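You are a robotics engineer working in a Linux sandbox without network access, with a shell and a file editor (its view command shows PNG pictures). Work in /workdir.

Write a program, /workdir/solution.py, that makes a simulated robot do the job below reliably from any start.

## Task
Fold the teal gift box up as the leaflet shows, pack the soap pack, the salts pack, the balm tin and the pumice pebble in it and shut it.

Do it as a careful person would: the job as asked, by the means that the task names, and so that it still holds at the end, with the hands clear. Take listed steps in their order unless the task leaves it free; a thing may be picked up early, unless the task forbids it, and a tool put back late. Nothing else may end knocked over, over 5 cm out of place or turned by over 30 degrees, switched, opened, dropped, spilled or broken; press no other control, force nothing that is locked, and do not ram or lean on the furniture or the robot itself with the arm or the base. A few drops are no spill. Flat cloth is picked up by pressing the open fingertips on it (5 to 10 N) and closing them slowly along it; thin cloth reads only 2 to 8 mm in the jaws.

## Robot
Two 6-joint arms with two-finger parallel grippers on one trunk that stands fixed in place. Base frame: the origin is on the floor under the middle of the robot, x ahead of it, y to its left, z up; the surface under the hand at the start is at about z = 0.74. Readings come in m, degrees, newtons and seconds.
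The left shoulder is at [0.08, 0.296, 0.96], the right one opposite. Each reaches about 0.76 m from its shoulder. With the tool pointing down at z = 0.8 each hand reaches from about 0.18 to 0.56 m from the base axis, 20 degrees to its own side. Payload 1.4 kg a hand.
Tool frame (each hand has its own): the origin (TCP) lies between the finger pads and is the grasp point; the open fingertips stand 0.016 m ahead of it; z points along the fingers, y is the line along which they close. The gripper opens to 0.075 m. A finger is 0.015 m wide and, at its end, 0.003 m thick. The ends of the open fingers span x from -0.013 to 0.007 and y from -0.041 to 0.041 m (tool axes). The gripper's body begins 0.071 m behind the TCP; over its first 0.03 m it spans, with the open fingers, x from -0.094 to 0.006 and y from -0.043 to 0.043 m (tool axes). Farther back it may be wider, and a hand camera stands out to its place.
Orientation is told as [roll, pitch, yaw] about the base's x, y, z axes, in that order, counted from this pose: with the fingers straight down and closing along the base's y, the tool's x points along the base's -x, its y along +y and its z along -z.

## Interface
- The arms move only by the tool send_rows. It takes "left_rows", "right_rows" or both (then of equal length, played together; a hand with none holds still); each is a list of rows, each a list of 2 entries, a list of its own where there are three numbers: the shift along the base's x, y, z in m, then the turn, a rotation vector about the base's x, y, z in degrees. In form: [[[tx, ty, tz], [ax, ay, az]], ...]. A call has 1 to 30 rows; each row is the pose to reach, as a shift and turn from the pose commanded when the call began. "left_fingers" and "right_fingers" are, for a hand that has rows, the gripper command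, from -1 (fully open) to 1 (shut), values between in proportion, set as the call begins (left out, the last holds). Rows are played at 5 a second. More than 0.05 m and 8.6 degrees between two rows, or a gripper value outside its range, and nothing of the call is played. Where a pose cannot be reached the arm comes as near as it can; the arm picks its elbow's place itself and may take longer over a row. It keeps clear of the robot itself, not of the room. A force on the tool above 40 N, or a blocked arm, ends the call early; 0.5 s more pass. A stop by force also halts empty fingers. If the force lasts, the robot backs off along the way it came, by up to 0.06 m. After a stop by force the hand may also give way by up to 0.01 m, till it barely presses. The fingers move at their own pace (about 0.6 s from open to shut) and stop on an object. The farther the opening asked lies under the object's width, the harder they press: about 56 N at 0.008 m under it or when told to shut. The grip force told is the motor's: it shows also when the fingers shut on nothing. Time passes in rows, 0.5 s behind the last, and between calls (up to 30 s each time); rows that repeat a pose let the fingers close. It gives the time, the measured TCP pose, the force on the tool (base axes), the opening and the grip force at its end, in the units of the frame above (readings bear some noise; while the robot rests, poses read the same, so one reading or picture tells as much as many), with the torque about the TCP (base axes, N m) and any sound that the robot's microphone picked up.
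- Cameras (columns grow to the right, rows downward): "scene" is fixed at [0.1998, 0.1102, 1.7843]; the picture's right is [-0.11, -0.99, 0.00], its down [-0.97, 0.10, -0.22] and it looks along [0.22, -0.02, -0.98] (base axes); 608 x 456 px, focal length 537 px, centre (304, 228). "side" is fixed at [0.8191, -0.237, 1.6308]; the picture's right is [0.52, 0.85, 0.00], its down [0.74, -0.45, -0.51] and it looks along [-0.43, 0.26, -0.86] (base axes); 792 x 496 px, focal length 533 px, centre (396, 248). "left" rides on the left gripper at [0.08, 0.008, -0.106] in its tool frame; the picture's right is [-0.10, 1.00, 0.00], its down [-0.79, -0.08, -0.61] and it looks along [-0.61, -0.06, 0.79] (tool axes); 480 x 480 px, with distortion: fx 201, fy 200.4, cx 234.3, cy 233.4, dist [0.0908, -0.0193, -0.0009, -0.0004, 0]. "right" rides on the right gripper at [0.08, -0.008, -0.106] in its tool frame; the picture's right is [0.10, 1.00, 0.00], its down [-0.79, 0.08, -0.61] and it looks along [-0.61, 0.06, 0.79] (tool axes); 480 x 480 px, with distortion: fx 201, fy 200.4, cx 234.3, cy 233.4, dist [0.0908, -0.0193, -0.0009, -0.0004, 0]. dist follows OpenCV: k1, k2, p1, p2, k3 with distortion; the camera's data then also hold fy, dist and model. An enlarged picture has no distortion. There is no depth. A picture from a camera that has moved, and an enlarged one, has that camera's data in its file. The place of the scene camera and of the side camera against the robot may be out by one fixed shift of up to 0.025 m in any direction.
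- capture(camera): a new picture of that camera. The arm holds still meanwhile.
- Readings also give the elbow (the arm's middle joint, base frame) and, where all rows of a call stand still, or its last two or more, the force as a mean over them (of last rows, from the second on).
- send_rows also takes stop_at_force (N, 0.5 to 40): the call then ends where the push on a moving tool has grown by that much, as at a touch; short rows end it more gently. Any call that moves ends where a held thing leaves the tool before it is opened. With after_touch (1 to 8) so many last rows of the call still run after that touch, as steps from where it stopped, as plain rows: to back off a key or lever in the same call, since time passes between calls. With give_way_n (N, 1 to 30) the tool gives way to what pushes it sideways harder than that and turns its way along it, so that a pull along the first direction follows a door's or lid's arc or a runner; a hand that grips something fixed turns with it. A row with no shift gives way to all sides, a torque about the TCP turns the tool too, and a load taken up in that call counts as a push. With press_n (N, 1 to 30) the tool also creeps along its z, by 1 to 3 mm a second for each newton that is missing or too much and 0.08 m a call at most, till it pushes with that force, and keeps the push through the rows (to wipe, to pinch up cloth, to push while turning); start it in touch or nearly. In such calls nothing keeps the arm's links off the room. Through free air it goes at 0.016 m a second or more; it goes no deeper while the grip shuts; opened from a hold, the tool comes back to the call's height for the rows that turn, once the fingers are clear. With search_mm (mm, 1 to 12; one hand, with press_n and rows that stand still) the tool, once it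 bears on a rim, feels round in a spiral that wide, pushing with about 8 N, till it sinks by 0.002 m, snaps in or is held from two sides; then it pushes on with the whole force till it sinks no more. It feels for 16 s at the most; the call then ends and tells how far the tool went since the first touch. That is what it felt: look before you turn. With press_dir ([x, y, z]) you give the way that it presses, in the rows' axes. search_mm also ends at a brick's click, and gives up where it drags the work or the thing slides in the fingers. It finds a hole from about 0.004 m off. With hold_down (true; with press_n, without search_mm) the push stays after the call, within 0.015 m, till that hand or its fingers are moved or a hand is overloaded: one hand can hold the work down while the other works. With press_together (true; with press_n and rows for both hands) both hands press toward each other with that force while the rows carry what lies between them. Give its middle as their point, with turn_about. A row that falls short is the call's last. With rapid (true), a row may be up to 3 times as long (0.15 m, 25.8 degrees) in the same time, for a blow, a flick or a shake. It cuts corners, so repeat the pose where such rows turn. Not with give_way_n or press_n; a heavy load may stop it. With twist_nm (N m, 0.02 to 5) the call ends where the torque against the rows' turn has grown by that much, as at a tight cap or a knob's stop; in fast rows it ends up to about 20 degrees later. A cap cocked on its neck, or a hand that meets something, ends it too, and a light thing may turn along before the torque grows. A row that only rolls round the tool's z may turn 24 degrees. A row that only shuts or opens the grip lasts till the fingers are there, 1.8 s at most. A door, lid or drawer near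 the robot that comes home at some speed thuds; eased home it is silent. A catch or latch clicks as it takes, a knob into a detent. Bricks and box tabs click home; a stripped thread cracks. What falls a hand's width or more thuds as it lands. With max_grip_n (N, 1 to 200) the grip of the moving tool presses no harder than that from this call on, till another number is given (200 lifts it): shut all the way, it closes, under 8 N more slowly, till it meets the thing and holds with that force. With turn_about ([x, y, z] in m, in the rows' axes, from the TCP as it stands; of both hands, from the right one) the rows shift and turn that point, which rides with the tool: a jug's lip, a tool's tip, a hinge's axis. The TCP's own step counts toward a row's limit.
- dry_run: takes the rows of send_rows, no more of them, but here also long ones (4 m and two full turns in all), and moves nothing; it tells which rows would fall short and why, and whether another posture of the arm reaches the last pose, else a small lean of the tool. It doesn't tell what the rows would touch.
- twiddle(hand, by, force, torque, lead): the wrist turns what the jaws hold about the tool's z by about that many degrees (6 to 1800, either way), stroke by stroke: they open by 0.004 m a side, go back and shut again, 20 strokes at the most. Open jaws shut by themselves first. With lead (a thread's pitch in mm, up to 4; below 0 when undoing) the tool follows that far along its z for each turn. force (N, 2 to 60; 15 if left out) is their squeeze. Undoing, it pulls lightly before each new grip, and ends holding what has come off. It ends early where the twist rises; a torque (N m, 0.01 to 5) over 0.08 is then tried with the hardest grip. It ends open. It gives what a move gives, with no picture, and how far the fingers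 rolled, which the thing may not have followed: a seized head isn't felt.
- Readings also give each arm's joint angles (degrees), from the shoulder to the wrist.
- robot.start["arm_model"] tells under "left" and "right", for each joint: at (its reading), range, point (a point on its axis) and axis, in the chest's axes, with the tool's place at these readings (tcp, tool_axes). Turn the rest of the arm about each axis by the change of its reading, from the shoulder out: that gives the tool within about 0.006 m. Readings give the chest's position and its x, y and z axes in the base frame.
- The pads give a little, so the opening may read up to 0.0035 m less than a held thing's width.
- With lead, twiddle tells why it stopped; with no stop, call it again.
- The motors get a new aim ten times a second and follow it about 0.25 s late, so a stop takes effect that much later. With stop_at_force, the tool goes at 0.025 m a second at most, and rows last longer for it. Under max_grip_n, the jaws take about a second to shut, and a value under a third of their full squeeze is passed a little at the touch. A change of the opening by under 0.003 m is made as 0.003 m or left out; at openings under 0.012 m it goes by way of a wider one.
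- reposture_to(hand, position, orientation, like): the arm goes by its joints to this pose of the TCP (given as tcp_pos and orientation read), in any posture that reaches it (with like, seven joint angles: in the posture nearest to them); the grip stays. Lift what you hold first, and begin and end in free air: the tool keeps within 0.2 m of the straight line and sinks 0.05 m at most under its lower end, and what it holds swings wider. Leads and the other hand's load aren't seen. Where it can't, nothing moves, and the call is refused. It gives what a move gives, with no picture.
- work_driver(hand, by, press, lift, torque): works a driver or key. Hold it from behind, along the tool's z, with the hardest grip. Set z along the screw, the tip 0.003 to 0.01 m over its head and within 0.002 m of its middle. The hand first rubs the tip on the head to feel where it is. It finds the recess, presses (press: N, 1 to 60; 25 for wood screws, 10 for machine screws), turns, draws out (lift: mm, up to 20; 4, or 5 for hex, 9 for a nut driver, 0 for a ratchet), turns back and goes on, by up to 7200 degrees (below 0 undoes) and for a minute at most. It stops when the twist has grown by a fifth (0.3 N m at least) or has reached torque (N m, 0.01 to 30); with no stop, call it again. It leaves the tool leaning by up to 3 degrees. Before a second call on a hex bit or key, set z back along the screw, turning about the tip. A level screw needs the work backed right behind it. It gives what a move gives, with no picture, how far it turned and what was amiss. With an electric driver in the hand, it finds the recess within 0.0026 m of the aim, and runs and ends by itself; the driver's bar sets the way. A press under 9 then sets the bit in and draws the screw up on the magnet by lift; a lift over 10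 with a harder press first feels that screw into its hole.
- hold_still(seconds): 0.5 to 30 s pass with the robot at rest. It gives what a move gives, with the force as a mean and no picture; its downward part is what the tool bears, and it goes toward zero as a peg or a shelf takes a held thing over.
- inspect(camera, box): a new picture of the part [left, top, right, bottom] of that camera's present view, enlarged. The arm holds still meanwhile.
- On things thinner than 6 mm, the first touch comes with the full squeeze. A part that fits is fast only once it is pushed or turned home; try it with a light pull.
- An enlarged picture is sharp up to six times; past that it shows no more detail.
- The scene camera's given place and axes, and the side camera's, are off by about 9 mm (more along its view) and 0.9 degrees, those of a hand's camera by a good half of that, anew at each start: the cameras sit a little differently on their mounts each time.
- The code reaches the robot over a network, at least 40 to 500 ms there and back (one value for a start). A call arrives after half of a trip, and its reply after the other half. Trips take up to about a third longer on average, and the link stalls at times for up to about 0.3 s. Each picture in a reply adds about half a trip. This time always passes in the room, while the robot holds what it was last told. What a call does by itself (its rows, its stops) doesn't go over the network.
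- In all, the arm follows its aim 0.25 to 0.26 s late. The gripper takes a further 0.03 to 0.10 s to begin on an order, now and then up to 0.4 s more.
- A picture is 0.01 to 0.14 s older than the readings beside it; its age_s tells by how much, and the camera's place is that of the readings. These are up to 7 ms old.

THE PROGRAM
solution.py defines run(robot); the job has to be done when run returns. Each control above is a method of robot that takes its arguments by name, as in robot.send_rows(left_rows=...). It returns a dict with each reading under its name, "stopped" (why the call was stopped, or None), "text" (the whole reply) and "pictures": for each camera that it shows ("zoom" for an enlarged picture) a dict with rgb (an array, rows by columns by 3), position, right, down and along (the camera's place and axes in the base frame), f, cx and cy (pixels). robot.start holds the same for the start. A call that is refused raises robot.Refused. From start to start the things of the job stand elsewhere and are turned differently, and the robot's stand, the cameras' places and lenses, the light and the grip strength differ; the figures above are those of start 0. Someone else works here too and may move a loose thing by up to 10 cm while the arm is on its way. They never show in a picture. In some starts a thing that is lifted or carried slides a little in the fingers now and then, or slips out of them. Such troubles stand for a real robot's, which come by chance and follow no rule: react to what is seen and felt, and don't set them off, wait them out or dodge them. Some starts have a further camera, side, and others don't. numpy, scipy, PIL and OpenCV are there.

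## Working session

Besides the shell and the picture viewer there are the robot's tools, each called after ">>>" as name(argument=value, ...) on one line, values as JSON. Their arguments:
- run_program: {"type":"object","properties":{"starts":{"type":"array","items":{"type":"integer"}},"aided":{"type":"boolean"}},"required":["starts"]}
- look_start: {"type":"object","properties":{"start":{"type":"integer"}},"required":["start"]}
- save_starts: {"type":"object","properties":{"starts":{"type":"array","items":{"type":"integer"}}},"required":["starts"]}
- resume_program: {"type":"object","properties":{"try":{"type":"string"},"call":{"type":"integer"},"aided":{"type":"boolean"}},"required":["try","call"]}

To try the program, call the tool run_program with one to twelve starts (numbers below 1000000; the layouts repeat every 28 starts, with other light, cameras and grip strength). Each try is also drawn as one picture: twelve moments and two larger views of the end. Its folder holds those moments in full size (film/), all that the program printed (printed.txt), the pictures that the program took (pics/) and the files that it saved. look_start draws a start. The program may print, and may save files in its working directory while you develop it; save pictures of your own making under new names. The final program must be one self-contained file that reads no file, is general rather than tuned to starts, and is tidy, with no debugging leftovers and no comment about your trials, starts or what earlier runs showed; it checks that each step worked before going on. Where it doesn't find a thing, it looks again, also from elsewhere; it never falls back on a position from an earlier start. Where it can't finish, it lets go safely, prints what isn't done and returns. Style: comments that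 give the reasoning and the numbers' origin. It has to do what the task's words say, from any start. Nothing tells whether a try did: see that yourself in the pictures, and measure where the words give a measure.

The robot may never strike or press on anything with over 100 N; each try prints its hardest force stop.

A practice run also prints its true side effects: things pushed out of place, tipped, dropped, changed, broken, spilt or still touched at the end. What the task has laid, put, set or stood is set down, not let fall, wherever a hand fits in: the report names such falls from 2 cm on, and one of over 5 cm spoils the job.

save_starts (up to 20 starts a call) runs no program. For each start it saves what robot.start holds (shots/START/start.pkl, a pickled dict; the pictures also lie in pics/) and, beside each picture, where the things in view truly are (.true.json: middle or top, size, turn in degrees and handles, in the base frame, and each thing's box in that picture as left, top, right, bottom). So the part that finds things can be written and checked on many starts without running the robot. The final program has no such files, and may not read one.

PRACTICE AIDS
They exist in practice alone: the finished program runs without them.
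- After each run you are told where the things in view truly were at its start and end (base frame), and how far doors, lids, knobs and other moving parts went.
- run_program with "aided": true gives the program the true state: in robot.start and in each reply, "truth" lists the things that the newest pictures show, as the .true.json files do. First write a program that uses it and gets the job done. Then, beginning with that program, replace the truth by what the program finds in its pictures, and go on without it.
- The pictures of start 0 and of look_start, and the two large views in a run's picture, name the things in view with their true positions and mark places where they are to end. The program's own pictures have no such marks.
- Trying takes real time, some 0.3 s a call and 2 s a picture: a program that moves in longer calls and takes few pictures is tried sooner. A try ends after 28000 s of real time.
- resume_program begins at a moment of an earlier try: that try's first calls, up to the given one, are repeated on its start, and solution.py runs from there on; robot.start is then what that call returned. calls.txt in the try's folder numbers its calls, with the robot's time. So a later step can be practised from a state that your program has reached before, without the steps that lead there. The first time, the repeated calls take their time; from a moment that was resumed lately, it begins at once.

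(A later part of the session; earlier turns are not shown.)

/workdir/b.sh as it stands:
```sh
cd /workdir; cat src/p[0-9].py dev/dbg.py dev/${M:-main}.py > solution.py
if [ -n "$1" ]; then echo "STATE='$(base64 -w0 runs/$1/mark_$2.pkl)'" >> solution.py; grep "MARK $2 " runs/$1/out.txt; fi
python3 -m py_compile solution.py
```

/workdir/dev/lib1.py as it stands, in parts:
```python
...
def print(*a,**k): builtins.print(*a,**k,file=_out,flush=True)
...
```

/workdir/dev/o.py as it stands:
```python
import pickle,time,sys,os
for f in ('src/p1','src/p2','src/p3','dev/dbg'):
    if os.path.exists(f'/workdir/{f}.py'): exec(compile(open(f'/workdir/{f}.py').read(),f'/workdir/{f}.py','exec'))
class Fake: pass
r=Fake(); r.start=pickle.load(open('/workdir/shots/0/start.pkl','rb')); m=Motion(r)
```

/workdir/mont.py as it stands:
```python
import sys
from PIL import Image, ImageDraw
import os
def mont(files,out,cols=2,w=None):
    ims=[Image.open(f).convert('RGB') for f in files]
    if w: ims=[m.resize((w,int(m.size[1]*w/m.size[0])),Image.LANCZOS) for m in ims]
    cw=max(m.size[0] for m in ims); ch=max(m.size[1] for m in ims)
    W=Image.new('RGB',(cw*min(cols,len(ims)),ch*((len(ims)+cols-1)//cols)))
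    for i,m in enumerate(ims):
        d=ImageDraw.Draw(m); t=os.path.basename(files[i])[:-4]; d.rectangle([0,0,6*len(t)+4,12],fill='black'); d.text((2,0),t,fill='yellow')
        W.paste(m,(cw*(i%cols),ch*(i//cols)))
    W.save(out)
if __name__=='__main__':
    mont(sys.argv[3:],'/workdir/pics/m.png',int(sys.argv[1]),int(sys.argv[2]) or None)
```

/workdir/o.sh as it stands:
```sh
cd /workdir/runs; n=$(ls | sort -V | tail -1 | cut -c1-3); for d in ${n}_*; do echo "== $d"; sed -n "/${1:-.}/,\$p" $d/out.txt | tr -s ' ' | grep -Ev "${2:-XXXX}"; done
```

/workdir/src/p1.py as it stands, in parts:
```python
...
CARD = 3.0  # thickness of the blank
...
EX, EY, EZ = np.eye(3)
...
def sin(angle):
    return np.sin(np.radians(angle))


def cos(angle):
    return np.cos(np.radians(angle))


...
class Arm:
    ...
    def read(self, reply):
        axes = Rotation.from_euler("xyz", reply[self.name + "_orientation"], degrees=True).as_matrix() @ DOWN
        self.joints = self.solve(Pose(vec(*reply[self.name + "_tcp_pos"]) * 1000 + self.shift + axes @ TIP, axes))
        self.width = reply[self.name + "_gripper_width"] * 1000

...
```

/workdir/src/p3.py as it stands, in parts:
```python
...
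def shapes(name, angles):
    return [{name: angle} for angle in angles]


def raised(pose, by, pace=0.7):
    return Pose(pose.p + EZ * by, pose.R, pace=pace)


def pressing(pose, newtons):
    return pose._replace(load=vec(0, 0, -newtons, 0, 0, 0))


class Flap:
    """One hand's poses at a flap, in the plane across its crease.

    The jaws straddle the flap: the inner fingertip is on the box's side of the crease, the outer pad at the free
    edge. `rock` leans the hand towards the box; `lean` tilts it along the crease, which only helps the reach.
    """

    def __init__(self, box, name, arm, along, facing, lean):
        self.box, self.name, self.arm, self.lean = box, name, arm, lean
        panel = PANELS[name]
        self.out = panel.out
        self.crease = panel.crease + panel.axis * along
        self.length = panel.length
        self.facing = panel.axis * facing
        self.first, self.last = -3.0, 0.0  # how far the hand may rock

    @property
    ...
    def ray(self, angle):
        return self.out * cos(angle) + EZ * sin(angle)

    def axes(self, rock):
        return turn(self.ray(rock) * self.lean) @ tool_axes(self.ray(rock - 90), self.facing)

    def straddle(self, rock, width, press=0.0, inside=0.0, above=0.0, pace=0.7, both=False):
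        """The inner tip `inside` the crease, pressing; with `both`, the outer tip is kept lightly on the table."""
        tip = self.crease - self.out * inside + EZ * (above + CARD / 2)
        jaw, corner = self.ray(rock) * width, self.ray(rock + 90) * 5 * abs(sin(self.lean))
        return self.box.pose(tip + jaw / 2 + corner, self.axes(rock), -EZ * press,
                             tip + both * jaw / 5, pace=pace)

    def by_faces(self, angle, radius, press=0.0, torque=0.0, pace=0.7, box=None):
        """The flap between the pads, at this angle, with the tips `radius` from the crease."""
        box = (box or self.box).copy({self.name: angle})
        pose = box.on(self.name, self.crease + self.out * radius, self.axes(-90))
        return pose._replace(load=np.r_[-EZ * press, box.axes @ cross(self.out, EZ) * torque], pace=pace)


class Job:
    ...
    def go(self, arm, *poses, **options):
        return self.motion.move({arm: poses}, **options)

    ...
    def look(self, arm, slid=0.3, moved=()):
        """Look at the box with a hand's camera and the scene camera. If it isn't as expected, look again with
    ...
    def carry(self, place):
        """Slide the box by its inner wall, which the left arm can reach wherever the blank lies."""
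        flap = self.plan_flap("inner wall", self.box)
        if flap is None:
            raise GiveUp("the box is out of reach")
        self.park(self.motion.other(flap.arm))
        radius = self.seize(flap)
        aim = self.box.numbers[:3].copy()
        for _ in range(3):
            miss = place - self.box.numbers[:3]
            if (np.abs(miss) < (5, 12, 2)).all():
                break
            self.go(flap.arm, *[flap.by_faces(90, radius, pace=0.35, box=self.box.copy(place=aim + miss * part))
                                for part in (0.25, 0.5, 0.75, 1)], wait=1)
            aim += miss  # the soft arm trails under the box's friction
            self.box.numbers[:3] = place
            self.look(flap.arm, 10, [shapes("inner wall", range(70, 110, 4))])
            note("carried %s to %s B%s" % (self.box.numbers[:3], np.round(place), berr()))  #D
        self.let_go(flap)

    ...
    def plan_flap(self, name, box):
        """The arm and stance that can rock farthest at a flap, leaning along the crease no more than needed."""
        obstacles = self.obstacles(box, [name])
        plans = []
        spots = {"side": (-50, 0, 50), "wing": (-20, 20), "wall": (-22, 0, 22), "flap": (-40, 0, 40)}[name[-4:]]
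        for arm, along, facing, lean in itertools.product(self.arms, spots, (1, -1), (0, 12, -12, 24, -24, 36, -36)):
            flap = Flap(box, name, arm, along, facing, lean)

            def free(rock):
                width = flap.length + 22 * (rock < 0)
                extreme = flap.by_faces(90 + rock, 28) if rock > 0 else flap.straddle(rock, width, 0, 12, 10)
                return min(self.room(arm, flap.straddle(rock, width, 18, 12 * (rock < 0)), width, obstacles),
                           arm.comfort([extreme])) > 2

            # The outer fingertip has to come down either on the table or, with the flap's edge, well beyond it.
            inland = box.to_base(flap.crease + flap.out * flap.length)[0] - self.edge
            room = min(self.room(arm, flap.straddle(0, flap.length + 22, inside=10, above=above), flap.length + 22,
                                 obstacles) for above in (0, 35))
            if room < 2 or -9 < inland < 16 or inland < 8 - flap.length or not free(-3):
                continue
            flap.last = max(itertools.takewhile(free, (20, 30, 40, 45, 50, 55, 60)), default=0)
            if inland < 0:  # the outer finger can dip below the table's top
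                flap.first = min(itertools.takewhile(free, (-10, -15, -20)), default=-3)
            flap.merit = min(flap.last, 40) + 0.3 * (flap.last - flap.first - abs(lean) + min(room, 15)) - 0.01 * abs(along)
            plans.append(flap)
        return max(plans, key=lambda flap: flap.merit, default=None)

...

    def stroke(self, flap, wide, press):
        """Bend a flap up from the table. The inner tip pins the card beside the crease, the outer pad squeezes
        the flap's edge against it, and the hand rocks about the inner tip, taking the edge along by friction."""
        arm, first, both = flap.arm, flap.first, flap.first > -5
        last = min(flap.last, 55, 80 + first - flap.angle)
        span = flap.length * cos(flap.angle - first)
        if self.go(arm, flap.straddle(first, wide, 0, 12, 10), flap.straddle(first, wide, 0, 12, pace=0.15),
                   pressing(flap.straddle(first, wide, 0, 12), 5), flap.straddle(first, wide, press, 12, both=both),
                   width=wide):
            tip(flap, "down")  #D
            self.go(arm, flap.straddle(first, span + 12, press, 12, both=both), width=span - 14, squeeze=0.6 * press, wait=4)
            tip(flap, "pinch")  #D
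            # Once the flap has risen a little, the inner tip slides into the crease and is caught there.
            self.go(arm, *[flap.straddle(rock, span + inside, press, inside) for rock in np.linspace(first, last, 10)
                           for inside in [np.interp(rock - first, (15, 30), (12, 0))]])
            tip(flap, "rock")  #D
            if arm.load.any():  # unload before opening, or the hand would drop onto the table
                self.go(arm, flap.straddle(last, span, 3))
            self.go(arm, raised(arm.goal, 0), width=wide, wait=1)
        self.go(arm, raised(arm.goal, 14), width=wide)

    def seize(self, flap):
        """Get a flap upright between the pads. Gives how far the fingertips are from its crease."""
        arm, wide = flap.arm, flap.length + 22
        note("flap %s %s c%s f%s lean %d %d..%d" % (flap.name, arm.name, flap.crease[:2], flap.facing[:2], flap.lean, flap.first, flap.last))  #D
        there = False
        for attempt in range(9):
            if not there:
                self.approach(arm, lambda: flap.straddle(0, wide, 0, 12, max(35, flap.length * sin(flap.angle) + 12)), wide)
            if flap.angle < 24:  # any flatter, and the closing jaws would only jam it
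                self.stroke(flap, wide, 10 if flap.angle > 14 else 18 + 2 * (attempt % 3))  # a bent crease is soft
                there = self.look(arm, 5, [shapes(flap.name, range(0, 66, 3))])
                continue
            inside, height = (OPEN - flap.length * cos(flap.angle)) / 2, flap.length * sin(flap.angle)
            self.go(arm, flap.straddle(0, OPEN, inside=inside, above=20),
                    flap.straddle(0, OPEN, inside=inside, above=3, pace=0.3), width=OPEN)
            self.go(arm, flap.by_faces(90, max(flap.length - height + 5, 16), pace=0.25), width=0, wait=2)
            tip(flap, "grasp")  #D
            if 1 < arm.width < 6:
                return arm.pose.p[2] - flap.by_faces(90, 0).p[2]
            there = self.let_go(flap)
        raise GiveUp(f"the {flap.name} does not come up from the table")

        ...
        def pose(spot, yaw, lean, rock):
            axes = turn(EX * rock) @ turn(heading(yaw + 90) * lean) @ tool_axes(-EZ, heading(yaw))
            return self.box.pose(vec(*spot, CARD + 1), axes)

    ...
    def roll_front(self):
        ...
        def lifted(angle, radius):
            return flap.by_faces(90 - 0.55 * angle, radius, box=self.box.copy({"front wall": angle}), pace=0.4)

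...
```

```bash
cd /workdir && ./o.sh . XXXX | cut -c1-170
```

```text
== 042_start1
12 edge 210.0 B[ 3 -5 -1] 
left [101.5 0. 1.5] [-0. 1. -0.] 0
B10/0 w75 g0 t-3 I-22,-0 a0|w61 g6 t-2 I-11,-1 a0|w58 g8 t1 I-10,0 a4|w54 g5 t5 I-8,1 a7|
C14/10 w74 g0 t-3 I-19,-3 a0|w61 g9 t-2 I-11,-3 a0|w61 g7 t5 I-13,-1 a10|
B15/0 w74 g0 t-3 I-20,-2 a0|w61 g5 t-2 I-11,-4 a0|w58 g9 t1 I-10,-2 a4|w54 g6 t4 I-8,-1 a8|
A16/15 w70 g0 t-3 I-13,-3 a0|w55 g10 t-3 I-4,-4 a0|w55 g15 t5 I-6,-2 a9|
C20/14 w74 g0 t-2 I-18,-4 a0|w64 g9 t-2 I-13,-5 a0|w64 g12 t6 I-15,-2 a11|
B20/0 w74 g0 t-3 I-20,-4 a0|w63 g14 t-2 I-12,-5 a0|w60 g15 t1 I-12,-3 a5|w52 g9 t5 I-6,-3 a8|
A20/20 w69 g0 t-3 I-14,-3 a0|w54 g20 t-3 I-3,-5 a0|w41 g0 t6 I-0,-3 a0|
D16/25 w74 g0 t-3 I-21,-2 a0|w62 g8 t-2 I-12,-4 a0|w49 g0 t5 I-5,-2 a1|
== 042_start16
12 edge 252.0 B[ 7 -5 0] 
left [101.5 50. 1.5] [ 0. -1. 0.] 0
B10/0 w75 g0 t-1 I-15,1 a0|w60 g4 t-1 I-7,2 a0|w57 g2 t2 I-5,3 a4|w52 g0 t5 I-3,3 a1|
C14/10 w74 g0 t-3 I-19,1 a1|w57 g11 t-2 I-6,0 a1|w40 g0 t6 I-5,1 a0|
B15/0 w75 g0 t-2 I-18,-0 a0|w61 g6 t-2 I-8,-0 a0|w59 g11 t2 I-7,0 a5|w54 g6 t5 I-4,1 a7|
A16/15 w69 g0 t-2 I-10,-0 a0|w54 g12 t-2 I-0,-1 a0|w54 g11 t6 I-2,-0 a10|
C20/14 w74 g0 t-2 I-19,-1 a0|w61 g14 t-2 I-8,-2 a0|w60 g11 t6 I-9,-0 a11|
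B20/0 w74 g0 t-2 I-17,-2 a0|w63 g16 t-2 I-12,-3 a0|w56 g0 t2 I-7,-1 a1|w53 g0 t5 I-7,-1 a0|
A20/20 w69 g0 t-3 I-10,-2 a0|w54 g17 t-3 I-3,-4 a0|w54 g16 t7 I-3,-1 a11|
D16/25 w75 g0 t-2 I-18,-1 a0|w62 g6 t-2 I-10,-1 a0|w49 g0 t4 I-5,-0 a0|
== 042_start22
12 edge 260.0 B[-1 -6 -1] 
left [101.5 50. 1.5] [-0. 1. -0.] -12
B10/0 w75 g0 t-2 I-20,0 a0|w60 g3 t-2 I-10,-0 a-0|w56 g0 t2 I-7,1 a1|w53 g0 t5 I-6,1 a0|
C14/10 w74 g0 t-3 I-19,-0 a0|w54 g7 t-2 I-2,-2 a0|w43 g0 t7 I-1,0 a0|
B15/0 w74 g0 t-3 I-20,-1 a0|w61 g4 t-2 I-10,-1 a-0|w57 g4 t2 I-7,-0 a4|w53 g0 t5 I-4,-0 a1|
A16/15 w69 g0 t-3 I-13,-1 a1|w53 g10 t-2 I-0,-3 a1|w46 g13 t7 I5,-0 a11|
C20/14 w74 g0 t-2 I-17,-2 a0|w62 g11 t-2 I-9,-3 a0|w62 g9 t7 I-11,-1 a11|
B20/0 w74 g0 t-3 I-19,-2 a0|w61 g3 t-2 I-8,-3 a-0|w59 g11 t2 I-7,-2 a4|w52 g0 t6 I-3,-1 a1|
A20/20 w69 g0 t-2 I-11,-3 a1|w46 g16 t-2 I6,-4 a2|w43 g14 t7 I7,-1 a10|
D16/25 w74 g0 t-2 I-17,-1 a0|w61 g6 t-2 I-9,-2 a0|w49 g0 t6 I-1,-1 a1|
```

```bash
cd /workdir
python3 - <<'E'
s=open('src/p3.py').read()
a=s.index('    def straddle('); b=s.index('    def by_faces(')
s=s[:a]+'''    def straddle(self, rock, width, press=0.0, inside=0.0, above=0.0, pace=0.7):
        """The inner tip `inside` the crease, pressing."""
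        tip = self.crease - self.out * inside + EZ * (above + CARD / 2)
        jaw, corner = self.ray(rock) * width, self.ray(rock + 90) * 5 * abs(sin(self.lean))
        return self.box.pose(tip + jaw / 2 + corner, self.axes(rock), -EZ * press, tip, pace=pace)

'''+s[b:]
s=s.replace('''        self.length = panel.length
''','''        self.length = panel.length
        self.wide = panel.length + self.INSIDE + 7  # the opening with which the jaws come down
''').replace('''only helps the reach.
    """
''','''only helps the reach.
    """

    INSIDE = 20.0  # where the inner tip comes down; closing draws it about 8 mm towards the crease
''')
a=s.index('    def stroke('); b=s.index('    def seize(')
s=s[:a]+'''    def stroke(self, flap, press):
        """Bend a flap up from the table. The inner tip pins the card beside the crease, the outer pad squeezes
        the flap's edge against it, and the hand rocks about the inner tip, taking the edge along by friction.

        The squeeze is the most that the inner tip's friction holds: if that tip slides, the edge is shaken off.
        """
        arm, first, wide = flap.arm, flap.first, flap.wide
        span = flap.length * cos(flap.angle - first)
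        start = flap.straddle(first, wide, press, flap.INSIDE)
        down = self.go(arm, raised(start, 10), raised(start, 0, 0.15), start, width=wide)
        sunk = np.clip((arm.pose.p - start.p)[2], -8, 4)

        def rocked(a, b):
            """Past 15 degrees the crease has given, and the inner tip slides into it and is caught there."""
            return [flap.straddle(first + rock, span + inside, press, inside, sunk)
                    for rock in np.linspace(a, b, 1 + int((b - a) / 4.5)) for inside in [np.interp(rock, (15, 30), (12, 0))]]

        tip(flap, "down")  #D
        if (down and self.go(arm, *rocked(0, 0), width=span - 12, squeeze=0.6 * press, wait=6)
                and self.go(arm, *rocked(0, 15)) and arm.width > span - 9):
            tip(flap, "pinch")  #D
            self.go(arm, *rocked(15, min(min(flap.last, 55) - first, 80 - flap.angle)))
        tip(flap, "rock")  #D
        if arm.load.any():  # unload before opening, or the hand would drop onto the table
            self.go(arm, pressing(arm.goal, 3))
        self.go(arm, raised(arm.goal, 0), width=wide, wait=1)
        self.go(arm, raised(arm.goal, 14))

'''+s[b:]
s=s.replace('''        arm, wide = flap.arm, flap.length + 22
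''','''        arm = flap.arm
''').replace('''flap.straddle(0, wide, 0, 12, max(35, flap.length * sin(flap.angle) + 12)), wide)''','''flap.straddle(0, flap.wide, 0, 12, max(35, flap.length * sin(flap.angle) + 12)))''')
s=s.replace("self.stroke(flap, wide, 10 if flap.angle > 14 else 18 + 2 * (attempt % 3))","self.stroke(flap, 12 if flap.angle > 10 else 20 + 2 * (attempt % 3))")
s=s.replace('''self.look(flap.arm, 10, [shapes("inner wall", range(70, 110, 4))])''','''self.look(None, 10, [shapes("inner wall", range(70, 110, 4))])''')
s=s.replace('''                width = flap.length + 22 * (rock < 0)
''','''                width = flap.wide if rock < 0 else flap.length
''').replace("flap.straddle(0, flap.length + 22, inside=10, above=above), flap.length + 22,","flap.straddle(0, flap.wide, 0, flap.INSIDE, above), flap.wide,").replace("flap.straddle(rock, width, 18, 12 * (rock < 0))","flap.straddle(rock, width, 20, flap.INSIDE * (rock < 0))")
s=s.replace("flap.by_faces(90 - 0.55 * angle, radius","flap.by_faces(90 - 0.75 * angle, radius")
open('src/p3.py','w').write(s)
E
export OPENBLAS_NUM_THREADS=1; python3 dev/f.py 0 5 15 22 ; ./b.sh
```

```text
   !! ['turn_ear:404'] slack 5 clear -4
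   !! ['turn_ear:408'] slack -2 clear 26
0 ok 202 [400. 130.   0.] T267
   !! ['turn_ear:404'] slack 1 clear -4
   !! ['turn_ear:406'] slack 1 clear -4
5 ok 257 [440.  95.   0.] T274
15 ok 319 [439. 107.   0.] T266
22 ok 258 [440. 104.   0.] T270
```

>>> run_program(starts=[0,15,22], aided=true)

```text
start 0: the program ran to its end; ended at 378 s after 202 calls; force stops 0; side effects: none; picture: runs/043_start0/film.png
truly, at the start (base frame, m): teal gift box middle [0.386, 0.062, 0.741], turned -159.0 degrees; soap pack middle [0.326, 0.433, 0.751], turned -120.0 degrees; teal gift box inside top [0.387, 0.061, 0.743], turned -159.0 degrees; salts pack middle [0.531, -0.302, 0.751], turned -141.0 degrees; balm tin middle [0.316, -0.292, 0.75], turned 1.0 degrees; pumice pebble middle [0.446, 0.416, 0.751], turned 67.0 degrees; teal gift box inner wall middle [0.325, 0.221, 0.741], turned to 0.0 degrees (shut 90.0, open 0.0); teal gift box right back ear middle [0.311, -0.091, 0.741], turned to 0.0 degrees (shut 90.0, open 0.0); teal gift box wall top middle [0.335, 0.196, 0.741], turned to -0.0 degrees (shut 90.0, open 0.0); teal gift box front wall middle [0.344, 0.17, 0.741], turned to -0.0 degrees (shut 90.0, open 0.0); teal gift box right lid wing middle [0.361, -0.194, 0.741], turned to 0.0 degrees (shut 90.0, open 0.0); teal gift box back wall middle [0.428, -0.046, 0.741], turned to -0.0 degrees (shut 90.0, open 0.0); teal gift box right side middle [0.269, 0.017, 0.741], turned to 0.0 degrees (shut 90.0, open 0.0); teal gift box left front ear middle [0.461, 0.217, 0.741], turned to -0.0 degrees (shut 90.0, open 0.0); teal gift box right front ear middle [0.227, 0.126, 0.741], turned to -0.0 degrees (shut 90.0, open 0.0); teal gift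 box lid middle [0.468, -0.149, 0.741], turned to 0.0 degrees (shut 90.0, open 0.0)
truly, at the end (base frame, m): teal gift box middle [0.404, 0.072, 0.742], turned -179.0 degrees; soap pack middle [0.326, 0.433, 0.751], turned -120.0 degrees; teal gift box inside top [0.404, 0.07, 0.743], turned -179.0 degrees; salts pack middle [0.531, -0.303, 0.751], turned -142.0 degrees; balm tin middle [0.307, -0.299, 0.75], turned -2.0 degrees; pumice pebble middle [0.446, 0.416, 0.751], turned 67.0 degrees; teal gift box lid middle [0.41, -0.154, 0.741], turned to 0.6 degrees (shut 90.0, open 0.0); teal gift box left front ear middle [0.516, 0.192, 0.761], turned to 1.5 degrees (shut 90.0, open 0.0); teal gift box back wall middle [0.407, -0.044, 0.742], turned to -0.8 degrees (shut 90.0, open 0.0); teal gift box right lid wing middle [0.294, -0.16, 0.742], turned to 0.4 degrees (shut 90.0, open 0.0); teal gift box front wall middle [0.401, 0.188, 0.742], turned to 0.2 degrees (shut 90.0, open 0.0); teal gift box lid flap middle [0.412, -0.26, 0.742], turned to 0.0 degrees (shut 90.0, open 0.0); teal gift box wall top middle [0.401, 0.215, 0.742], turned to 5.1 degrees (shut 90.0, open 0.0); teal gift box inner wall middle [0.4, 0.237, 0.756], turned to 30.9 degrees (shut 90.0, open 0.0); teal gift box left side middle [0.52, 0.075, 0.761], turned to 54.5 degrees (shut 90.0, open 0.0); teal gift box left lid wing middle [0.526, -0.155, 0.742], turned to 0.4 degrees (shut 90.0, open 0.0)
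truly, parts that move: teal gift box inner wall turns from 90 (shut) to 0 (open) degrees: 0 at the start, 0 to 60.6 on the way, 30.9 at the end; teal gift box right back ear turns from 90 (shut) to 0 (open) degrees: 0 at the start, 0 to 0.8 on the way, 0.5 at the end; teal gift box wall top turns from 90 (shut) to 0 (open) degrees: -0 at the start, -0 to 21.6 on the way, 5.1 at the end; teal gift box front wall turns from 90 (shut) to 0 (open) degrees: -0 at the start, -2.2 to 7.3 on the way, 0.2 at the end; teal gift box right lid wing turns from 90 (shut) to 0 (open) degrees: 0 at the start, 0 to 0.4 on the way, 0.4 at the end; teal gift box back wall turns from 90 (shut) to 0 (open) degrees: -0 at the start, -1 to 0.5 on the way, -0.8 at the end; teal gift box right side turns from 90 (shut) to 0 (open) degrees: 0 at the start, 0 to 128.7 on the way, 67.4 at the end; teal gift box left front ear turns from 90 (shut) to 0 (open) degrees: -0 at the start, -2.2 to 2.2 on the way, 1.5 at the end

start 15: the program ran to its end; ended at 221 s after 137 calls; force stops 2, the hardest at 47 N; side effects: none; picture: runs/043_start15/film.png
truly, at the start (base frame, m): teal gift box middle [0.51, 0.094, 0.741], turned -163.0 degrees; soap pack middle [0.426, 0.345, 0.751], turned 59.0 degrees; teal gift box inside top [0.511, 0.092, 0.743], turned -163.0 degrees; salts pack middle [0.568, -0.415, 0.751], turned 105.0 degrees; balm tin middle [0.445, -0.423, 0.75], turned -173.0 degrees; pumice pebble middle [0.581, 0.342, 0.751], turned -160.0 degrees; teal gift box inner wall middle [0.46, 0.256, 0.741], turned to 0.0 degrees (shut 90.0, open 0.0); teal gift box right front ear middle [0.356, 0.169, 0.741], turned to -0.0 degrees (shut 90.0, open 0.0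); teal gift box wall top middle [0.468, 0.23, 0.741], turned to -0.0 degrees (shut 90.0, open 0.0); teal gift box front wall middle [0.476, 0.204, 0.741], turned to -0.0 degrees (shut 90.0, open 0.0); teal gift box right lid wing middle [0.468, -0.16, 0.741], turned to 0.0 degrees (shut 90.0, open 0.0)
truly, at the end (base frame, m): teal gift box middle [0.343, 0.027, 0.742], turned -157.0 degrees; soap pack middle [0.426, 0.345, 0.751], turned 59.0 degrees; teal gift box inside top [0.344, 0.025, 0.743], turned -157.0 degrees; salts pack middle [0.568, -0.415, 0.751], turned 105.0 degrees; balm tin middle [0.445, -0.423, 0.75], turned -173.0 degrees; pumice pebble middle [0.581, 0.342, 0.751], turned -160.0 degrees; teal gift box left side middle [0.459, 0.076, 0.743], turned to 3.3 degrees (shut 90.0, open 0.0); teal gift box left front ear middle [0.412, 0.184, 0.743], turned to 0.2 degrees (shut 90.0, open 0.0); teal gift box front wall middle [0.298, 0.133, 0.742], turned to 0.1 degrees (shut 90.0, open 0.0); teal gift box wall top middle [0.287, 0.158, 0.742], turned to 9.0 degrees (shut 90.0, open 0.0); teal gift box left back ear middle [0.504, -0.03, 0.743], turned to 1.0 degrees (shut 90.0, open 0.0); teal gift box inner wall middle [0.278, 0.18, 0.755], turned to 21.2 degrees (shut 90.0, open 0.0); teal gift box back wall middle [0.389, -0.08, 0.741], turned to -0.0 degrees (shut 90.0, open 0.0); teal gift box right side middle [0.228, -0.023, 0.742], turned to 0.6 degrees (shut 90.0, open 0.0); teal gift box right front ear middle [0.182, 0.085, 0.742], turned to -0.0 degrees (shut 90.0, open 0.0); teal gift box left lid wing middle [0.54, -0.139, 0.742], turned to 0.3 degrees (shut 90.0, open 0.0)
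truly, parts that move: teal gift box inner wall turns from 90 (shut) to 0 (open) degrees: 0 at the start, -0.3 to 53 on the way, 21.2 at the end; teal gift box right front ear turns from 90 (shut) to 0 (open) degrees: -0 at the start, -0 to 0.1 on the way, -0 at the end; teal gift box wall top turns from 90 (shut) to 0 (open) degrees: -0 at the start, -0 to 29.2 on the way, 9 at the end; teal gift box front wall turns from 90 (shut) to 0 (open) degrees: -0 at the start, -1.3 to 7.9 on the way, 0.1 at the end; teal gift box right lid wing turns from 90 (shut) to 0 (open) degrees: 0 at the start, 0 to 0 on the way, 0 at the end; teal gift box right side turns from 90 (shut) to 0 (open) degrees: 0 at the start, 0 to 0.7 on the way, 0.6 at the end; teal gift box right back ear turns from 90 (shut) to 0 (open) degrees: 0 at the start, 0 to 1.2 on the way, 1 at the end; teal gift box left front ear turns from 90 (shut) to 0 (open) degrees: -0 at the start, -0 to 0.2 on the way, 0.2 at the end

start 22: the program ran to its end; ended at 341 s after 208 calls; force stops 0; side effects: none; picture: runs/043_start22/film.png
truly, at the start (base frame, m): teal gift box middle [0.43, 0.069, 0.741], turned -173.0 degrees; soap pack middle [0.377, 0.339, 0.751], turned -71.0 degrees; teal gift box inside top [0.43, 0.067, 0.743], turned -173.0 degrees; salts pack middle [0.491, -0.369, 0.751], turned -45.0 degrees; balm tin middle [0.377, -0.358, 0.75], turned -64.0 degrees; pumice pebble middle [0.473, 0.397, 0.751], turned 128.0 degrees; teal gift box right front ear middle [0.29, 0.169, 0.741], turned to -0.0 degrees (shut 90.0, open 0.0); teal gift box right side middle [0.305, 0.053, 0.741], turned to 0.0 degrees (shut 90.0, open 0.0); teal gift box front wall middle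 [0.415, 0.184, 0.741], turned to -0.0 degrees (shut 90.0, open 0.0); teal gift box wall top middle [0.411, 0.211, 0.741], turned to -0.0 degrees (shut 90.0, open 0.0); teal gift box right back ear middle [0.32, -0.061, 0.741], turned to 0.0 degrees (shut 90.0, open 0.0); teal gift box inner wall middle [0.408, 0.238, 0.741], turned to 0.0 degrees (shut 90.0, open 0.0); teal gift box right lid wing middle [0.344, -0.173, 0.741], turned to 0.0 degrees (shut 90.0, open 0.0); teal gift box back wall middle [0.445, -0.046, 0.741], turned to -0.0 degrees (shut 90.0, open 0.0); teal gift box left front ear middle [0.539, 0.202, 0.741], turned to -0.0 degrees (shut 90.0, open 0.0); teal gift box lid middle [0.459, -0.155, 0.741], turned to 0.0 degrees (shut 90.0, open 0.0)
truly, at the end (base frame, m): teal gift box middle [0.404, 0.085, 0.742], turned 179.0 degrees; soap pack middle [0.377, 0.339, 0.751], turned -71.0 degrees; teal gift box inside top [0.404, 0.083, 0.743], turned 179.0 degrees; salts pack middle [0.491, -0.369, 0.751], turned -45.0 degrees; balm tin middle [0.377, -0.358, 0.75], turned -64.0 degrees; pumice pebble middle [0.473, 0.397, 0.751], turned 128.0 degrees; teal gift box lid middle [0.399, -0.141, 0.741], turned to 0.4 degrees (shut 90.0, open 0.0); teal gift box left front ear middle [0.522, 0.2, 0.761], turned to -1.4 degrees (shut 90.0, open 0.0); teal gift box back wall middle [0.402, -0.031, 0.742], turned to -0.6 degrees (shut 90.0, open 0.0); teal gift box front wall middle [0.406, 0.201, 0.742], turned to 0.3 degrees (shut 90.0, open 0.0); teal gift box right lid wing middle [0.283, -0.142, 0.742], turned to 0.1 degrees (shut 90.0, open 0.0); teal gift box lid flap middle [0.397, -0.247, 0.742], turned to 0.0 degrees (shut 90.0, open 0.0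); teal gift box inner wall middle [0.407, 0.248, 0.761], turned to 21.1 degrees (shut 90.0, open 0.0); teal gift box wall top middle [0.407, 0.228, 0.743], turned to 22.6 degrees (shut 90.0, open 0.0); teal gift box left lid wing middle [0.515, -0.147, 0.742], turned to 0.5 degrees (shut 90.0, open 0.0); teal gift box left side middle [0.519, 0.083, 0.762], turned to 56.0 degrees (shut 90.0, open 0.0)
truly, parts that move: teal gift box right front ear turns from 90 (shut) to 0 (open) degrees: -0 at the start, -3.5 to 0.4 on the way, -1.4 at the end; teal gift box right side turns from 90 (shut) to 0 (open) degrees: 0 at the start, 0 to 127.6 on the way, 66.2 at the end; teal gift box front wall turns from 90 (shut) to 0 (open) degrees: -0 at the start, -3 to 6.7 on the way, 0.3 at the end; teal gift box wall top turns from 90 (shut) to 0 (open) degrees: -0 at the start, -0 to 44.3 on the way, 22.6 at the end; teal gift box right back ear turns from 90 (shut) to 0 (open) degrees: 0 at the start, 0 to 1.2 on the way, 0.7 at the end; teal gift box inner wall turns from 90 (shut) to 0 (open) degrees: 0 at the start, -0.6 to 42.1 on the way, 21.1 at the end; teal gift box right lid wing turns from 90 (shut) to 0 (open) degrees: 0 at the start, 0 to 0.1 on the way, 0.1 at the end; teal gift box back wall turns from 90 (shut) to 0 (open) degrees: -0 at the start, -1.1 to 1.2 on the way, -0.6 at the end
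```

```bash
cd /workdir && ./o.sh 'MARK a' 'down|pinch|carried' | cut -c1-150
```

```text
== 043_start0
MARK a 16 T27
16 flap inner wall left c[ 0. 146.5] f[-1. -0.] lean 0 -3..45 
23 rock w48 g12 t43 I(-12 1) wt22/0 iw28/0
 >> 24 row 3 (left): lost
32 rock w43 g6 t43 I(-7 2) wt20/0 iw45/16
39 grasp w2 g56 t-3 I(-10 40) fw7/0 iw60/25
45 free B[ 4 -3 0] wt8/0 iw31/41
45 flap far side left c[101.5 50. ] f[-0. 1.] lean 0 -3..60 
52 rock w34 g0 t51 I(-18 -13) fs8/-0
61 rock w43 g15 t52 I(-10 -17) fs65/8
 >> 62 row 6 (left): lost
68 grasp w2 g56 t-1 I(-2 22) fs88/31
69 over w2 g56 t42 I(-19 14) fs132/31 ffe-2/-0
74 free B[ 5 -4 1] fs69/69
MARK b 74 T132
74 flap near side left c[-101.5 50. ] f[0. 1.] lean 0 -3..40 
81 rock w37 g0 t38 I(-8 0) ns3/0
90 rock w49 g5 t39 I(-8 -1) ns50/4
99 rock w42 g5 t39 I(-4 -1) ns63/20
106 grasp w2 g56 t-2 I(-9 34) ns84/32
107 over w2 g56 t39 I(-29 18) ns129/32 nfe-2/0
112 free B[ 5 -4 0] ns68/68
MARK c 112 T196
112 ear far front ear left f1 lean 0 top 148 
112 hold right ((0, -220), 120, 0, 0) 20 
122 grip l p[130 119 37] e[28 -4 6] w0.0 g43 F[ 2 -1 5] B[ 5 -3 0] fs53/68 ns?/69
124 over l p[89 63 31] e[ 5 5 -1] w0.0 g43 F[ 7 -2 -1] B[ 5 -3 0] wt5/0 fs69/68 ffe2/-0
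130 ear B[ 5 -3 0] iw31/37 ffe2/2
130 ear far front ear left f1 lean 0 top 148 
130 hold right ((0, -220), 120, 0, 0) 20 
140 grip l p[126 117 38] e[24 -6 7] w0.0 g42 F[ 3 -1 5] B[ 4 -3 0] fs55/69
142 over l p[84 55 27] e[ 0 -3 -5] w0.0 g42 F[10 -4 -2] B[ 4 -3 0] 
148 ear B[ 4 -3 0] fs54/54
148 ear far front ear left f1 lean 0 top 148 
148 hold right ((0, -220), 120, 0, 0) 20 
158 grip l p[103 118 30] e[ 1 -5 -1] w0.0 g43 F[ 0 -1 3] B[ 4 -2 0] 
160 over l p[84 55 28] e[ 0 -3 -4] w0.0 g43 F[10 -3 -2] B[ 4 -2 0] 
166 ear B[ 4 -2 0] 
166 ear far front ear left f1 lean 0 top 148 
166 hold right ((0, -220), 120, 0, 0) 20 
176 grip l p[100 118 27] e[-2 -5 -4] w0.0 g43 F[-3 2 3] B[ 4 -2 0] 
178 over l p[83 55 29] e[-1 -3 -3] w0.0 g43 F[10 -5 -1] B[ 4 -2 0] 
184 ear B[ 4 -3 0] 
184 ear far front ear left f1 lean 0 top 148 
184 hold right ((0, -220), 120, 0, 0) 20 
194 grip l p[102 119 29] e[ 0 -5 -2] w0.0 g42 F[ 1 -1 3] B[ 4 -3 0] 
196 over l p[82 55 29] e[-1 -4 -3] w0.0 g43 F[ 5 -4 -2] B[ 4 -3 0] 
202 ear B[ 4 -3 0] 
Traceback (most recent call last):
 File "solution.py", line 1309, in run
 try: main(j)
 ~~~~^^^
 File "solution.py", line 1315, in main
 for e in('far','near'): j.turn_ear(e+' front ear',148)
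 ~~~~~~~~~~^^^^^^^^^^^^^^^^^^^^
 File "solution.py", line 1206, in turn_ear
 raise GiveUp(f"the {name} does not stay folded in")
<run_path>.GiveUp: the far front ear does not stay folded in

== 043_start15
MARK a 15 T23
15 flap inner wall left c[-22. 146.5] f[-1. -0.] lean -12 -3..40 
22 rock w52 g4 t37 I(-14 4) wt29/0 iw16/0
 >> 23 row 3 (left): lost
31 rock w48 g4 t38 I(-7 0) wt28/0 iw21/10
40 rock w46 g14 t39 I(-6 1) wt29/0 iw29/17
49 rock w45 g6 t39 I(-7 1) wt26/0 iw38/24
56 grasp w2 g50 t-2 I(-6 41) fw8/0 iw52/29
64 free B[-11 1 1] wt12/0 iw27/41
64 flap far side left c[101.5 50. ] f[ 0. -1.] lean -12 -3..55 
71 rock w34 g0 t50 I(-17 -9) wt9/0 iw23/39
 >> 80 row 10 (left): 47 N 
80 rock w38 g0 t46 I(-17 -4) 
 >> 85 row 16 (left): blocked (hand on something outside)
85 rock w75 g0 t-8 I(-30 -25) 
92 rock w37 g0 t9 I(-10 -2) 
 >> 101 row 10 (left): 45 N 
101 rock w35 g0 t47 I(-11 -10) fs4/-2
108 rock w35 g0 t7 I(8 -2) 
116 rock w36 g0 t6 I(1 -1) 
124 rock w36 g0 t6 I(3 -2) 
132 rock w36 g0 t8 I(5 -3) 
n(j)
 ~~~~^^^
 File "solution.py", line 1313, in main
 j.fold_flap(j.stance('far side','near side'),133); mark('b')
 ~~~~~~~~~~~^^^^^^^^^^^^^^^^^^^^^^^^^^^^^^^^^^^^^^
 File "solution.py", line 1122, in fold_flap
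 radius, top = self.seize(flap), min(90 + flap.last, most)
 ~~~~~~~~~~^^^^^^
 File "solution.py", line 1110, in seize
 raise GiveUp(f"the {flap.name} does not come up from the table")
<run_path>.GiveUp: the far side does not come up from the table

== 043_start22
MARK a 16 T25
16 flap inner wall left c[ 0. 146.5] f[-1. -0.] lean 0 -3..45 
23 rock w48 g14 t44 I(-8 -1) wt33/0 iw15/0
32 rock w47 g12 t44 I(-7 -3) wt40/0 iw19/10
39 grasp w2 g52 t-2 I(-9 41) fw4/0 wt44/0 iw39/25
47 free B[-2 -5 -1] wt20/0 iw18/41
47 flap far side left c[101.5 50. ] f[-0. 1.] lean 0 -3..60 
54 rock w34 g0 t50 I(-19 -12) fs4/-0
63 rock w44 g14 t52 I(-9 -17) fs59/3
70 grasp w2 g52 t-1 I(-4 28) fs88/27
71 over w2 g52 t42 I(-23 19) fs132/27 ffe-3/-0
76 free B[-2 -7 0] fs68/69
MARK b 76 T119
76 flap inner wall left c[ 0. 146.5] f[-1. -0.] lean 0 -3..50 
81 grasp w2 g52 t-0 I(-4 22) fw2/0 wt44/0 iw42/38
89 free B[-2 -7 0] wt23/0 iw21/47
89 flap near side left c[-101.5 50. ] f[0. 1.] lean 0 -3..40 
96 rock w44 g9 t39 I(-5 -1) ns42/-0
105 rock w41 g6 t39 I(-4 2) ns57/17
112 grasp w2 g52 t-3 I(-11 40) ns84/27
113 over w2 g52 t38 I(-33 24) ns128/27 nfe-4/0
118 free B[-2 -6 0] ns66/66
MARK c 118 T179
118 ear far front ear left f1 lean 0 top 148 
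118 hold right ((0, -220), 120, 0, 0) 20 
128 grip l p[120 120 37] e[17 -3 6] w0.0 g39 F[-1 0 3] B[-1 -6 0] fs56/68 ns?/67
130 over l p[84 60 29] e[ 0 1 -3] w0.0 g40 F[ 9 -3 -3] B[-1 -6 0] 
136 ear B[-2 -6 0] iw21/43 fs56/57
136 ear far front ear left f1 lean 0 top 148 
136 hold right ((0, -220), 120, 0, 0) 20 
146 grip l p[104 119 32] e[ 1 -5 1] w0.0 g40 F[1 0 2] B[-2 -6 0] iw21/46
148 over l p[84 56 29] e[ 0 -2 -2] w0.0 g40 F[12 -2 -2] B[-2 -6 0] 
154 ear B[-2 -6 0] 
154 ear far front ear left f1 lean 0 top 148 
154 hold right ((0, -220), 120, 0, 0) 20 
164 grip l p[103 118 29] e[ 0 -5 -2] w0.0 g40 F[ 1 -1 2] B[-2 -6 0] 
166 over l p[83 57 28] e[-1 -1 -3] w0.0 g40 F[12 -3 -2] B[-2 -6 0] 
172 ear B[-2 -6 0] 
172 ear far front ear left f1 lean 0 top 148 
172 hold right ((0, -220), 120, 0, 0) 20 
182 grip l p[104 119 32] e[ 1 -4 1] w0.0 g40 F[0 0 2] B[-2 -6 0] 
184 over l p[83 56 30] e[-1 -2 -1] w0.0 g40 F[12 -3 -2] B[-2 -6 0] 
190 ear B[-2 -6 0] 
190 ear far front ear left f1 lean 0 top 148 
190 hold right ((0, -220), 120, 0, 0) 20 
200 grip l p[104 119 32] e[ 0 -4 1] w0.0 g40 F[ 0 -1 2] B[-2 -6 0] 
202 over l p[84 56 29] e[ 0 -2 -2] w0.0 g40 F[ 9 -2 -2] B[-2 -6 0] 
208 ear B[-2 -6 0] 
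Traceback (most recent call last):
 File "solution.py", line 1309, in run
 try: main(j)
 ~~~~^^^
 File "solution.py", line 1315, in main
 for e in('far','near'): j.turn_ear(e+' front ear',148)
 ~~~~~~~~~~^^^^^^^^^^^^^^^^^^^^
 File "solution.py", line 1206, in turn_ear
 raise GiveUp(f"the {name} does not stay folded in")
<run_path>.GiveUp: the far front ear does not stay folded in
```

```bash
cd /workdir && python3 - <<'E'
import pickle,numpy as np
np.set_printoptions(precision=1,suppress=True,linewidth=200)
for s in (0,22):
  for m in 'abc':
    d=pickle.load(open(f'runs/043_start{s}/mark_{m}.pkl','rb')); print(s,m,d['state'][17:29],d['state'][41:],np.sqrt(np.diag(d['cov']))[17:26])
E
ls runs/043_start22/v*.jpg | head -12 | tr '\n' ' '; python3 mont.py 2 900 $(ls runs/043_start22/v*.jpg | sed -n '1p;2p;3p;7p;8p;9p')
```

```text
0 a [ 0.2 -0.6  0.7  1.9 -0.   1.9  5.  -1.4  0.2 -0.1  0.1  0. ] [ -5.9 -14.3 -12.4   0.5   0.4   0.6] [0.7 0.8 1.  0.9 0.4 0.7 4.1 3.8 3.8]
0 b [ 0.5 -0.5  0.5  2.5 -0.   2.   0.  -2.  -3.1  0.2  0.2  0. ] [ -2.8 -17.5 -11.8   0.8   0.5   0.5] [0.6 0.6 0.7 0.5 0.4 0.5 4.3 4.4 3.5]
0 c [ 0.7 -0.9  0.2  2.7  0.3  1.9 -0.   2.2 -7.3  0.3  0.1 -0. ] [ -2.1 -17.4 -11.8   0.8   0.5   0.5] [0.6 0.6 0.6 0.6 0.4 0.6 4.4 4.4 3.3]
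22 a [-0.7 -0.3 -0.   0.5  2.8  4.7  2.  -2.   0.9  0.   0.4  0.1] [-19.2   5.1  11.6   0.6   0.5   0.1] [0.6 0.7 1.  0.9 0.3 0.7 4.1 3.8 3.6]
22 b [ 0.  -0.1  0.4  0.8  2.4  5.6 -1.1 -2.7 -0.9  0.1  0.6  0.2] [-14.5   6.6   9.9   0.6   0.7  -0.1] [0.5 0.6 0.7 0.4 0.4 0.5 4.2 4.4 3.4]
22 c [-0.  -1.   0.4  0.6  2.5  5.  -0.2 -0.6 -4.5  0.1  0.6  0.2] [-13.8   7.1   9.7   0.6   0.8  -0. ] [0.5 0.6 0.6 0.6 0.4 0.5 4.3 4.3 3.2]
runs/043_start22/v019.jpg runs/043_start22/v028.jpg runs/043_start22/v037.jpg runs/043_start22/v041.jpg runs/043_start22/v043.jpg runs/043_start22/v047.jpg runs/043_start22/v050.jpg runs/043_start22/v059.jpg runs/043_start22/v068.jpg runs/043_start22/v076.jpg runs/043_start22/v079.jpg runs/043_start22/v083.jpg 
```

View /workdir/pics/m.png

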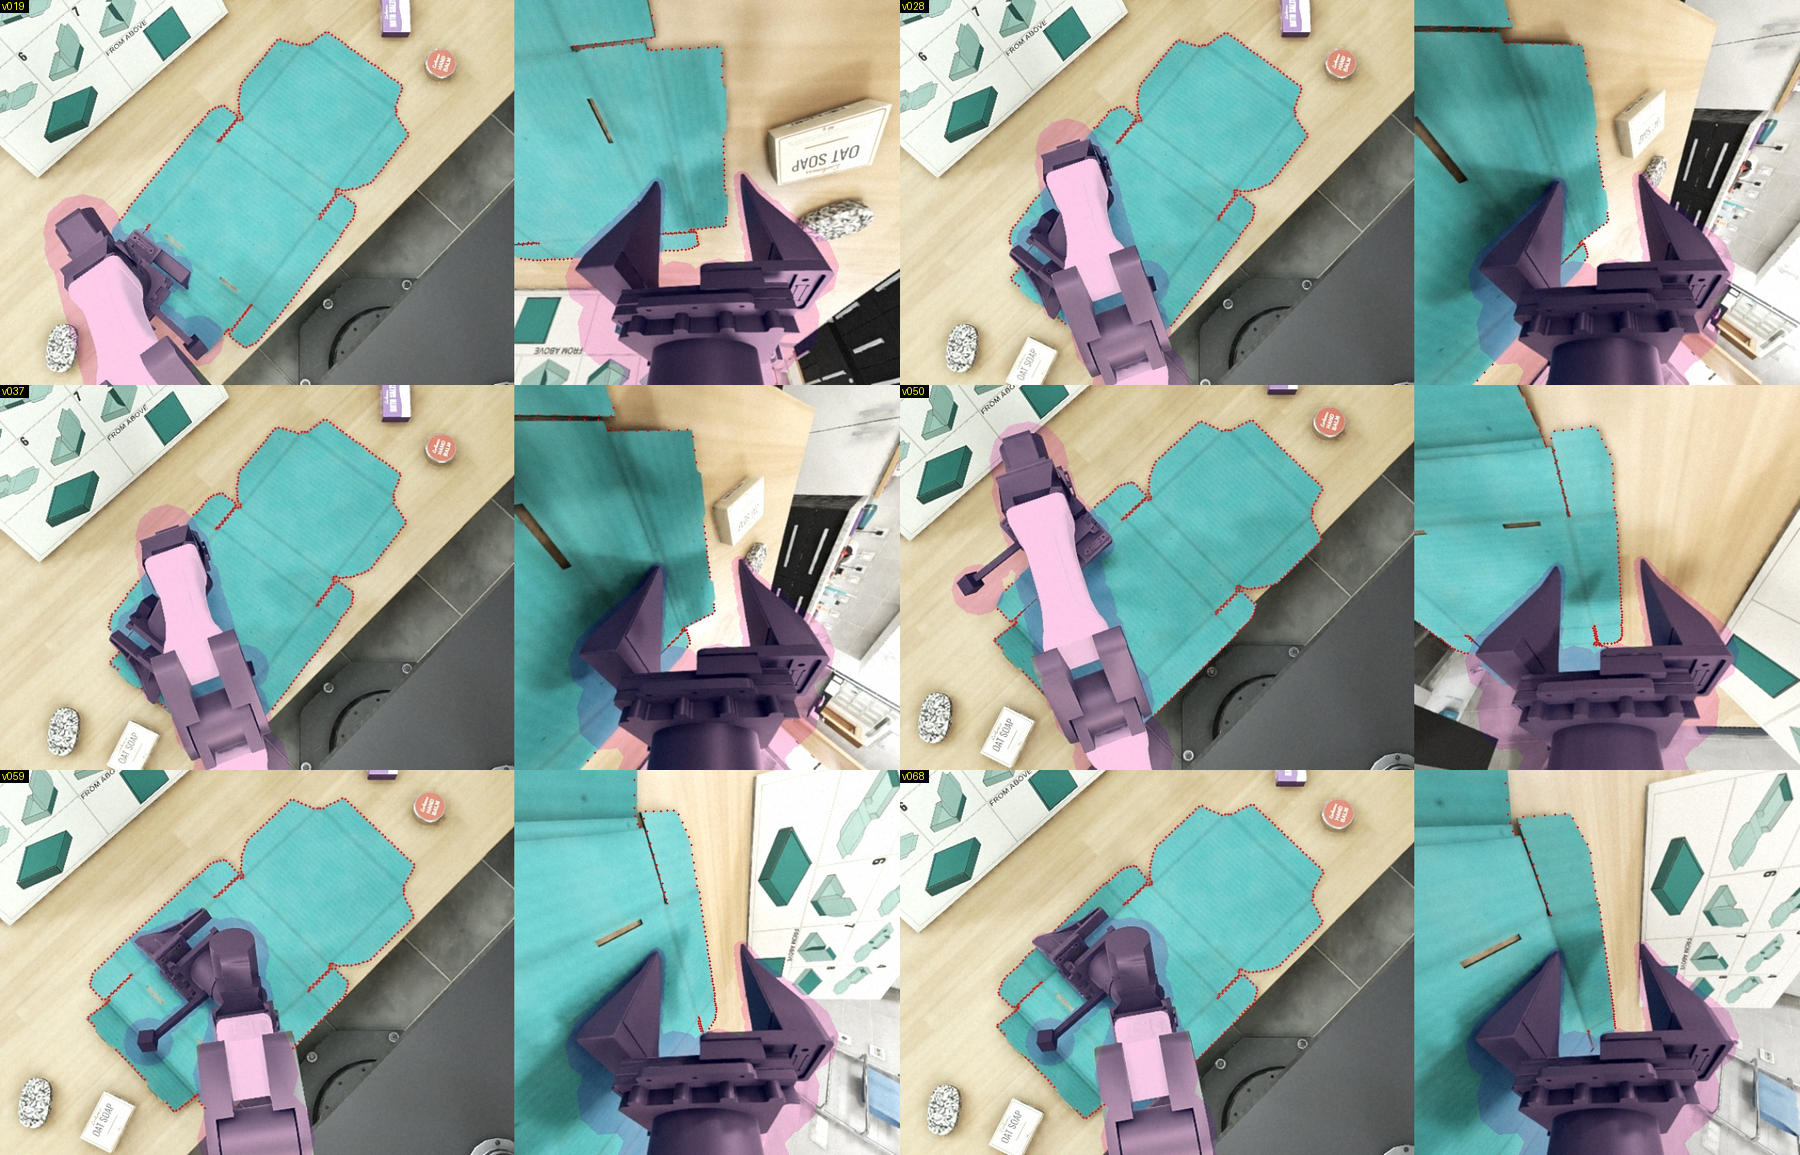

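```bash
cd /workdir && for s in 0 22 15; do grep -A11 "flap far side" runs/043_start$s/out.txt | tr -s ' ' | cut -c1-70 | tr '\n' '|'; echo; done; grep -h "down" runs/043_start{0,22}/out.txt | tr -s ' ' | cut -c1-32 | tr '\n' '|'
```

```text
45 flap far side left c[101.5 50. ] f[-0. 1.] lean 0 -3..60 |49 down w74 g0 t-3 I(-20 -7) |51 pinch w63 g12 t12 I(-12 -6) fs18/-0|52 rock w34 g0 t51 I(-18 -13) fs8/-0|58 down w74 g0 t-3 I(-17 -10) iw31/39 fs8/8|60 pinch w63 g8 t12 I(-16 -9) fs28/8|61 rock w43 g15 t52 I(-10 -17) fs65/8| >> 62 row 6 (left): lost|68 grasp w2 g56 t-1 I(-2 22) fs88/31|69 over w2 g56 t42 I(-19 14) fs132/31 ffe-2/-0|74 free B[ 5 -4 1] fs69/69|MARK b 74 T132|
47 flap far side left c[101.5 50. ] f[-0. 1.] lean 0 -3..60 |51 down w74 g0 t-2 I(-19 -7) iw18/39|53 pinch w64 g10 t12 I(-14 -6) fs19/-0|54 rock w34 g0 t50 I(-19 -12) fs4/-0|60 down w74 g0 t-2 I(-18 -11) fs4/3|62 pinch w63 g8 t11 I(-16 -10) fs24/3|63 rock w44 g14 t52 I(-9 -17) fs59/3|70 grasp w2 g52 t-1 I(-4 28) fs88/27|71 over w2 g52 t42 I(-23 19) fs132/27 ffe-3/-0|76 free B[-2 -7 0] fs68/69|MARK b 76 T119|76 flap inner wall left c[ 0. 146.5] f[-1. -0.] lean 0 -3..50 |
64 flap far side left c[101.5 50. ] f[ 0. -1.] lean -12 -3..55 |68 down w74 g0 t-2 I(-19 -2) iw27/39|70 pinch w45 g0 t11 I(-11 -2) |71 rock w34 g0 t50 I(-17 -9) wt9/0 iw23/39|77 down w75 g0 t-2 I(-18 -7) iw21/39|79 pinch w54 g0 t10 I(-19 -7) | >> 80 row 10 (left): 47 N |80 rock w38 g0 t46 I(-17 -4) | >> 85 row 16 (left): blocked (hand on something outside)|85 down w75 g0 t-8 I(-30 -25) |85 rock w75 g0 t-8 I(-30 -25) |90 down w74 g0 t-6 I(-34 9) iw21/34|
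20 down w71 g0 t-1 I(-14 -0) |29 down w72 g0 t-2 I(-17 -0) wt5|49 down w74 g0 t-3 I(-20 -7) |58 down w74 g0 t-3 I(-17 -10) iw|78 down w75 g0 t-1 I(-10 -3) |87 down w74 g0 t-2 I(-13 -4) ns3|96 down w75 g0 t-2 I(-15 -3) ns2|20 down w71 g0 t-2 I(-18 -3) |29 down w72 g0 t-2 I(-14 -4) wt1|51 down w74 g0 t-2 I(-19 -7) iw1|60 down w74 g0 t-2 I(-18 -11) fs|93 down w75 g0 t-2 I(-14 -3) iw2|102 down w75 g0 t-2 I(-16 -2) ns|
```

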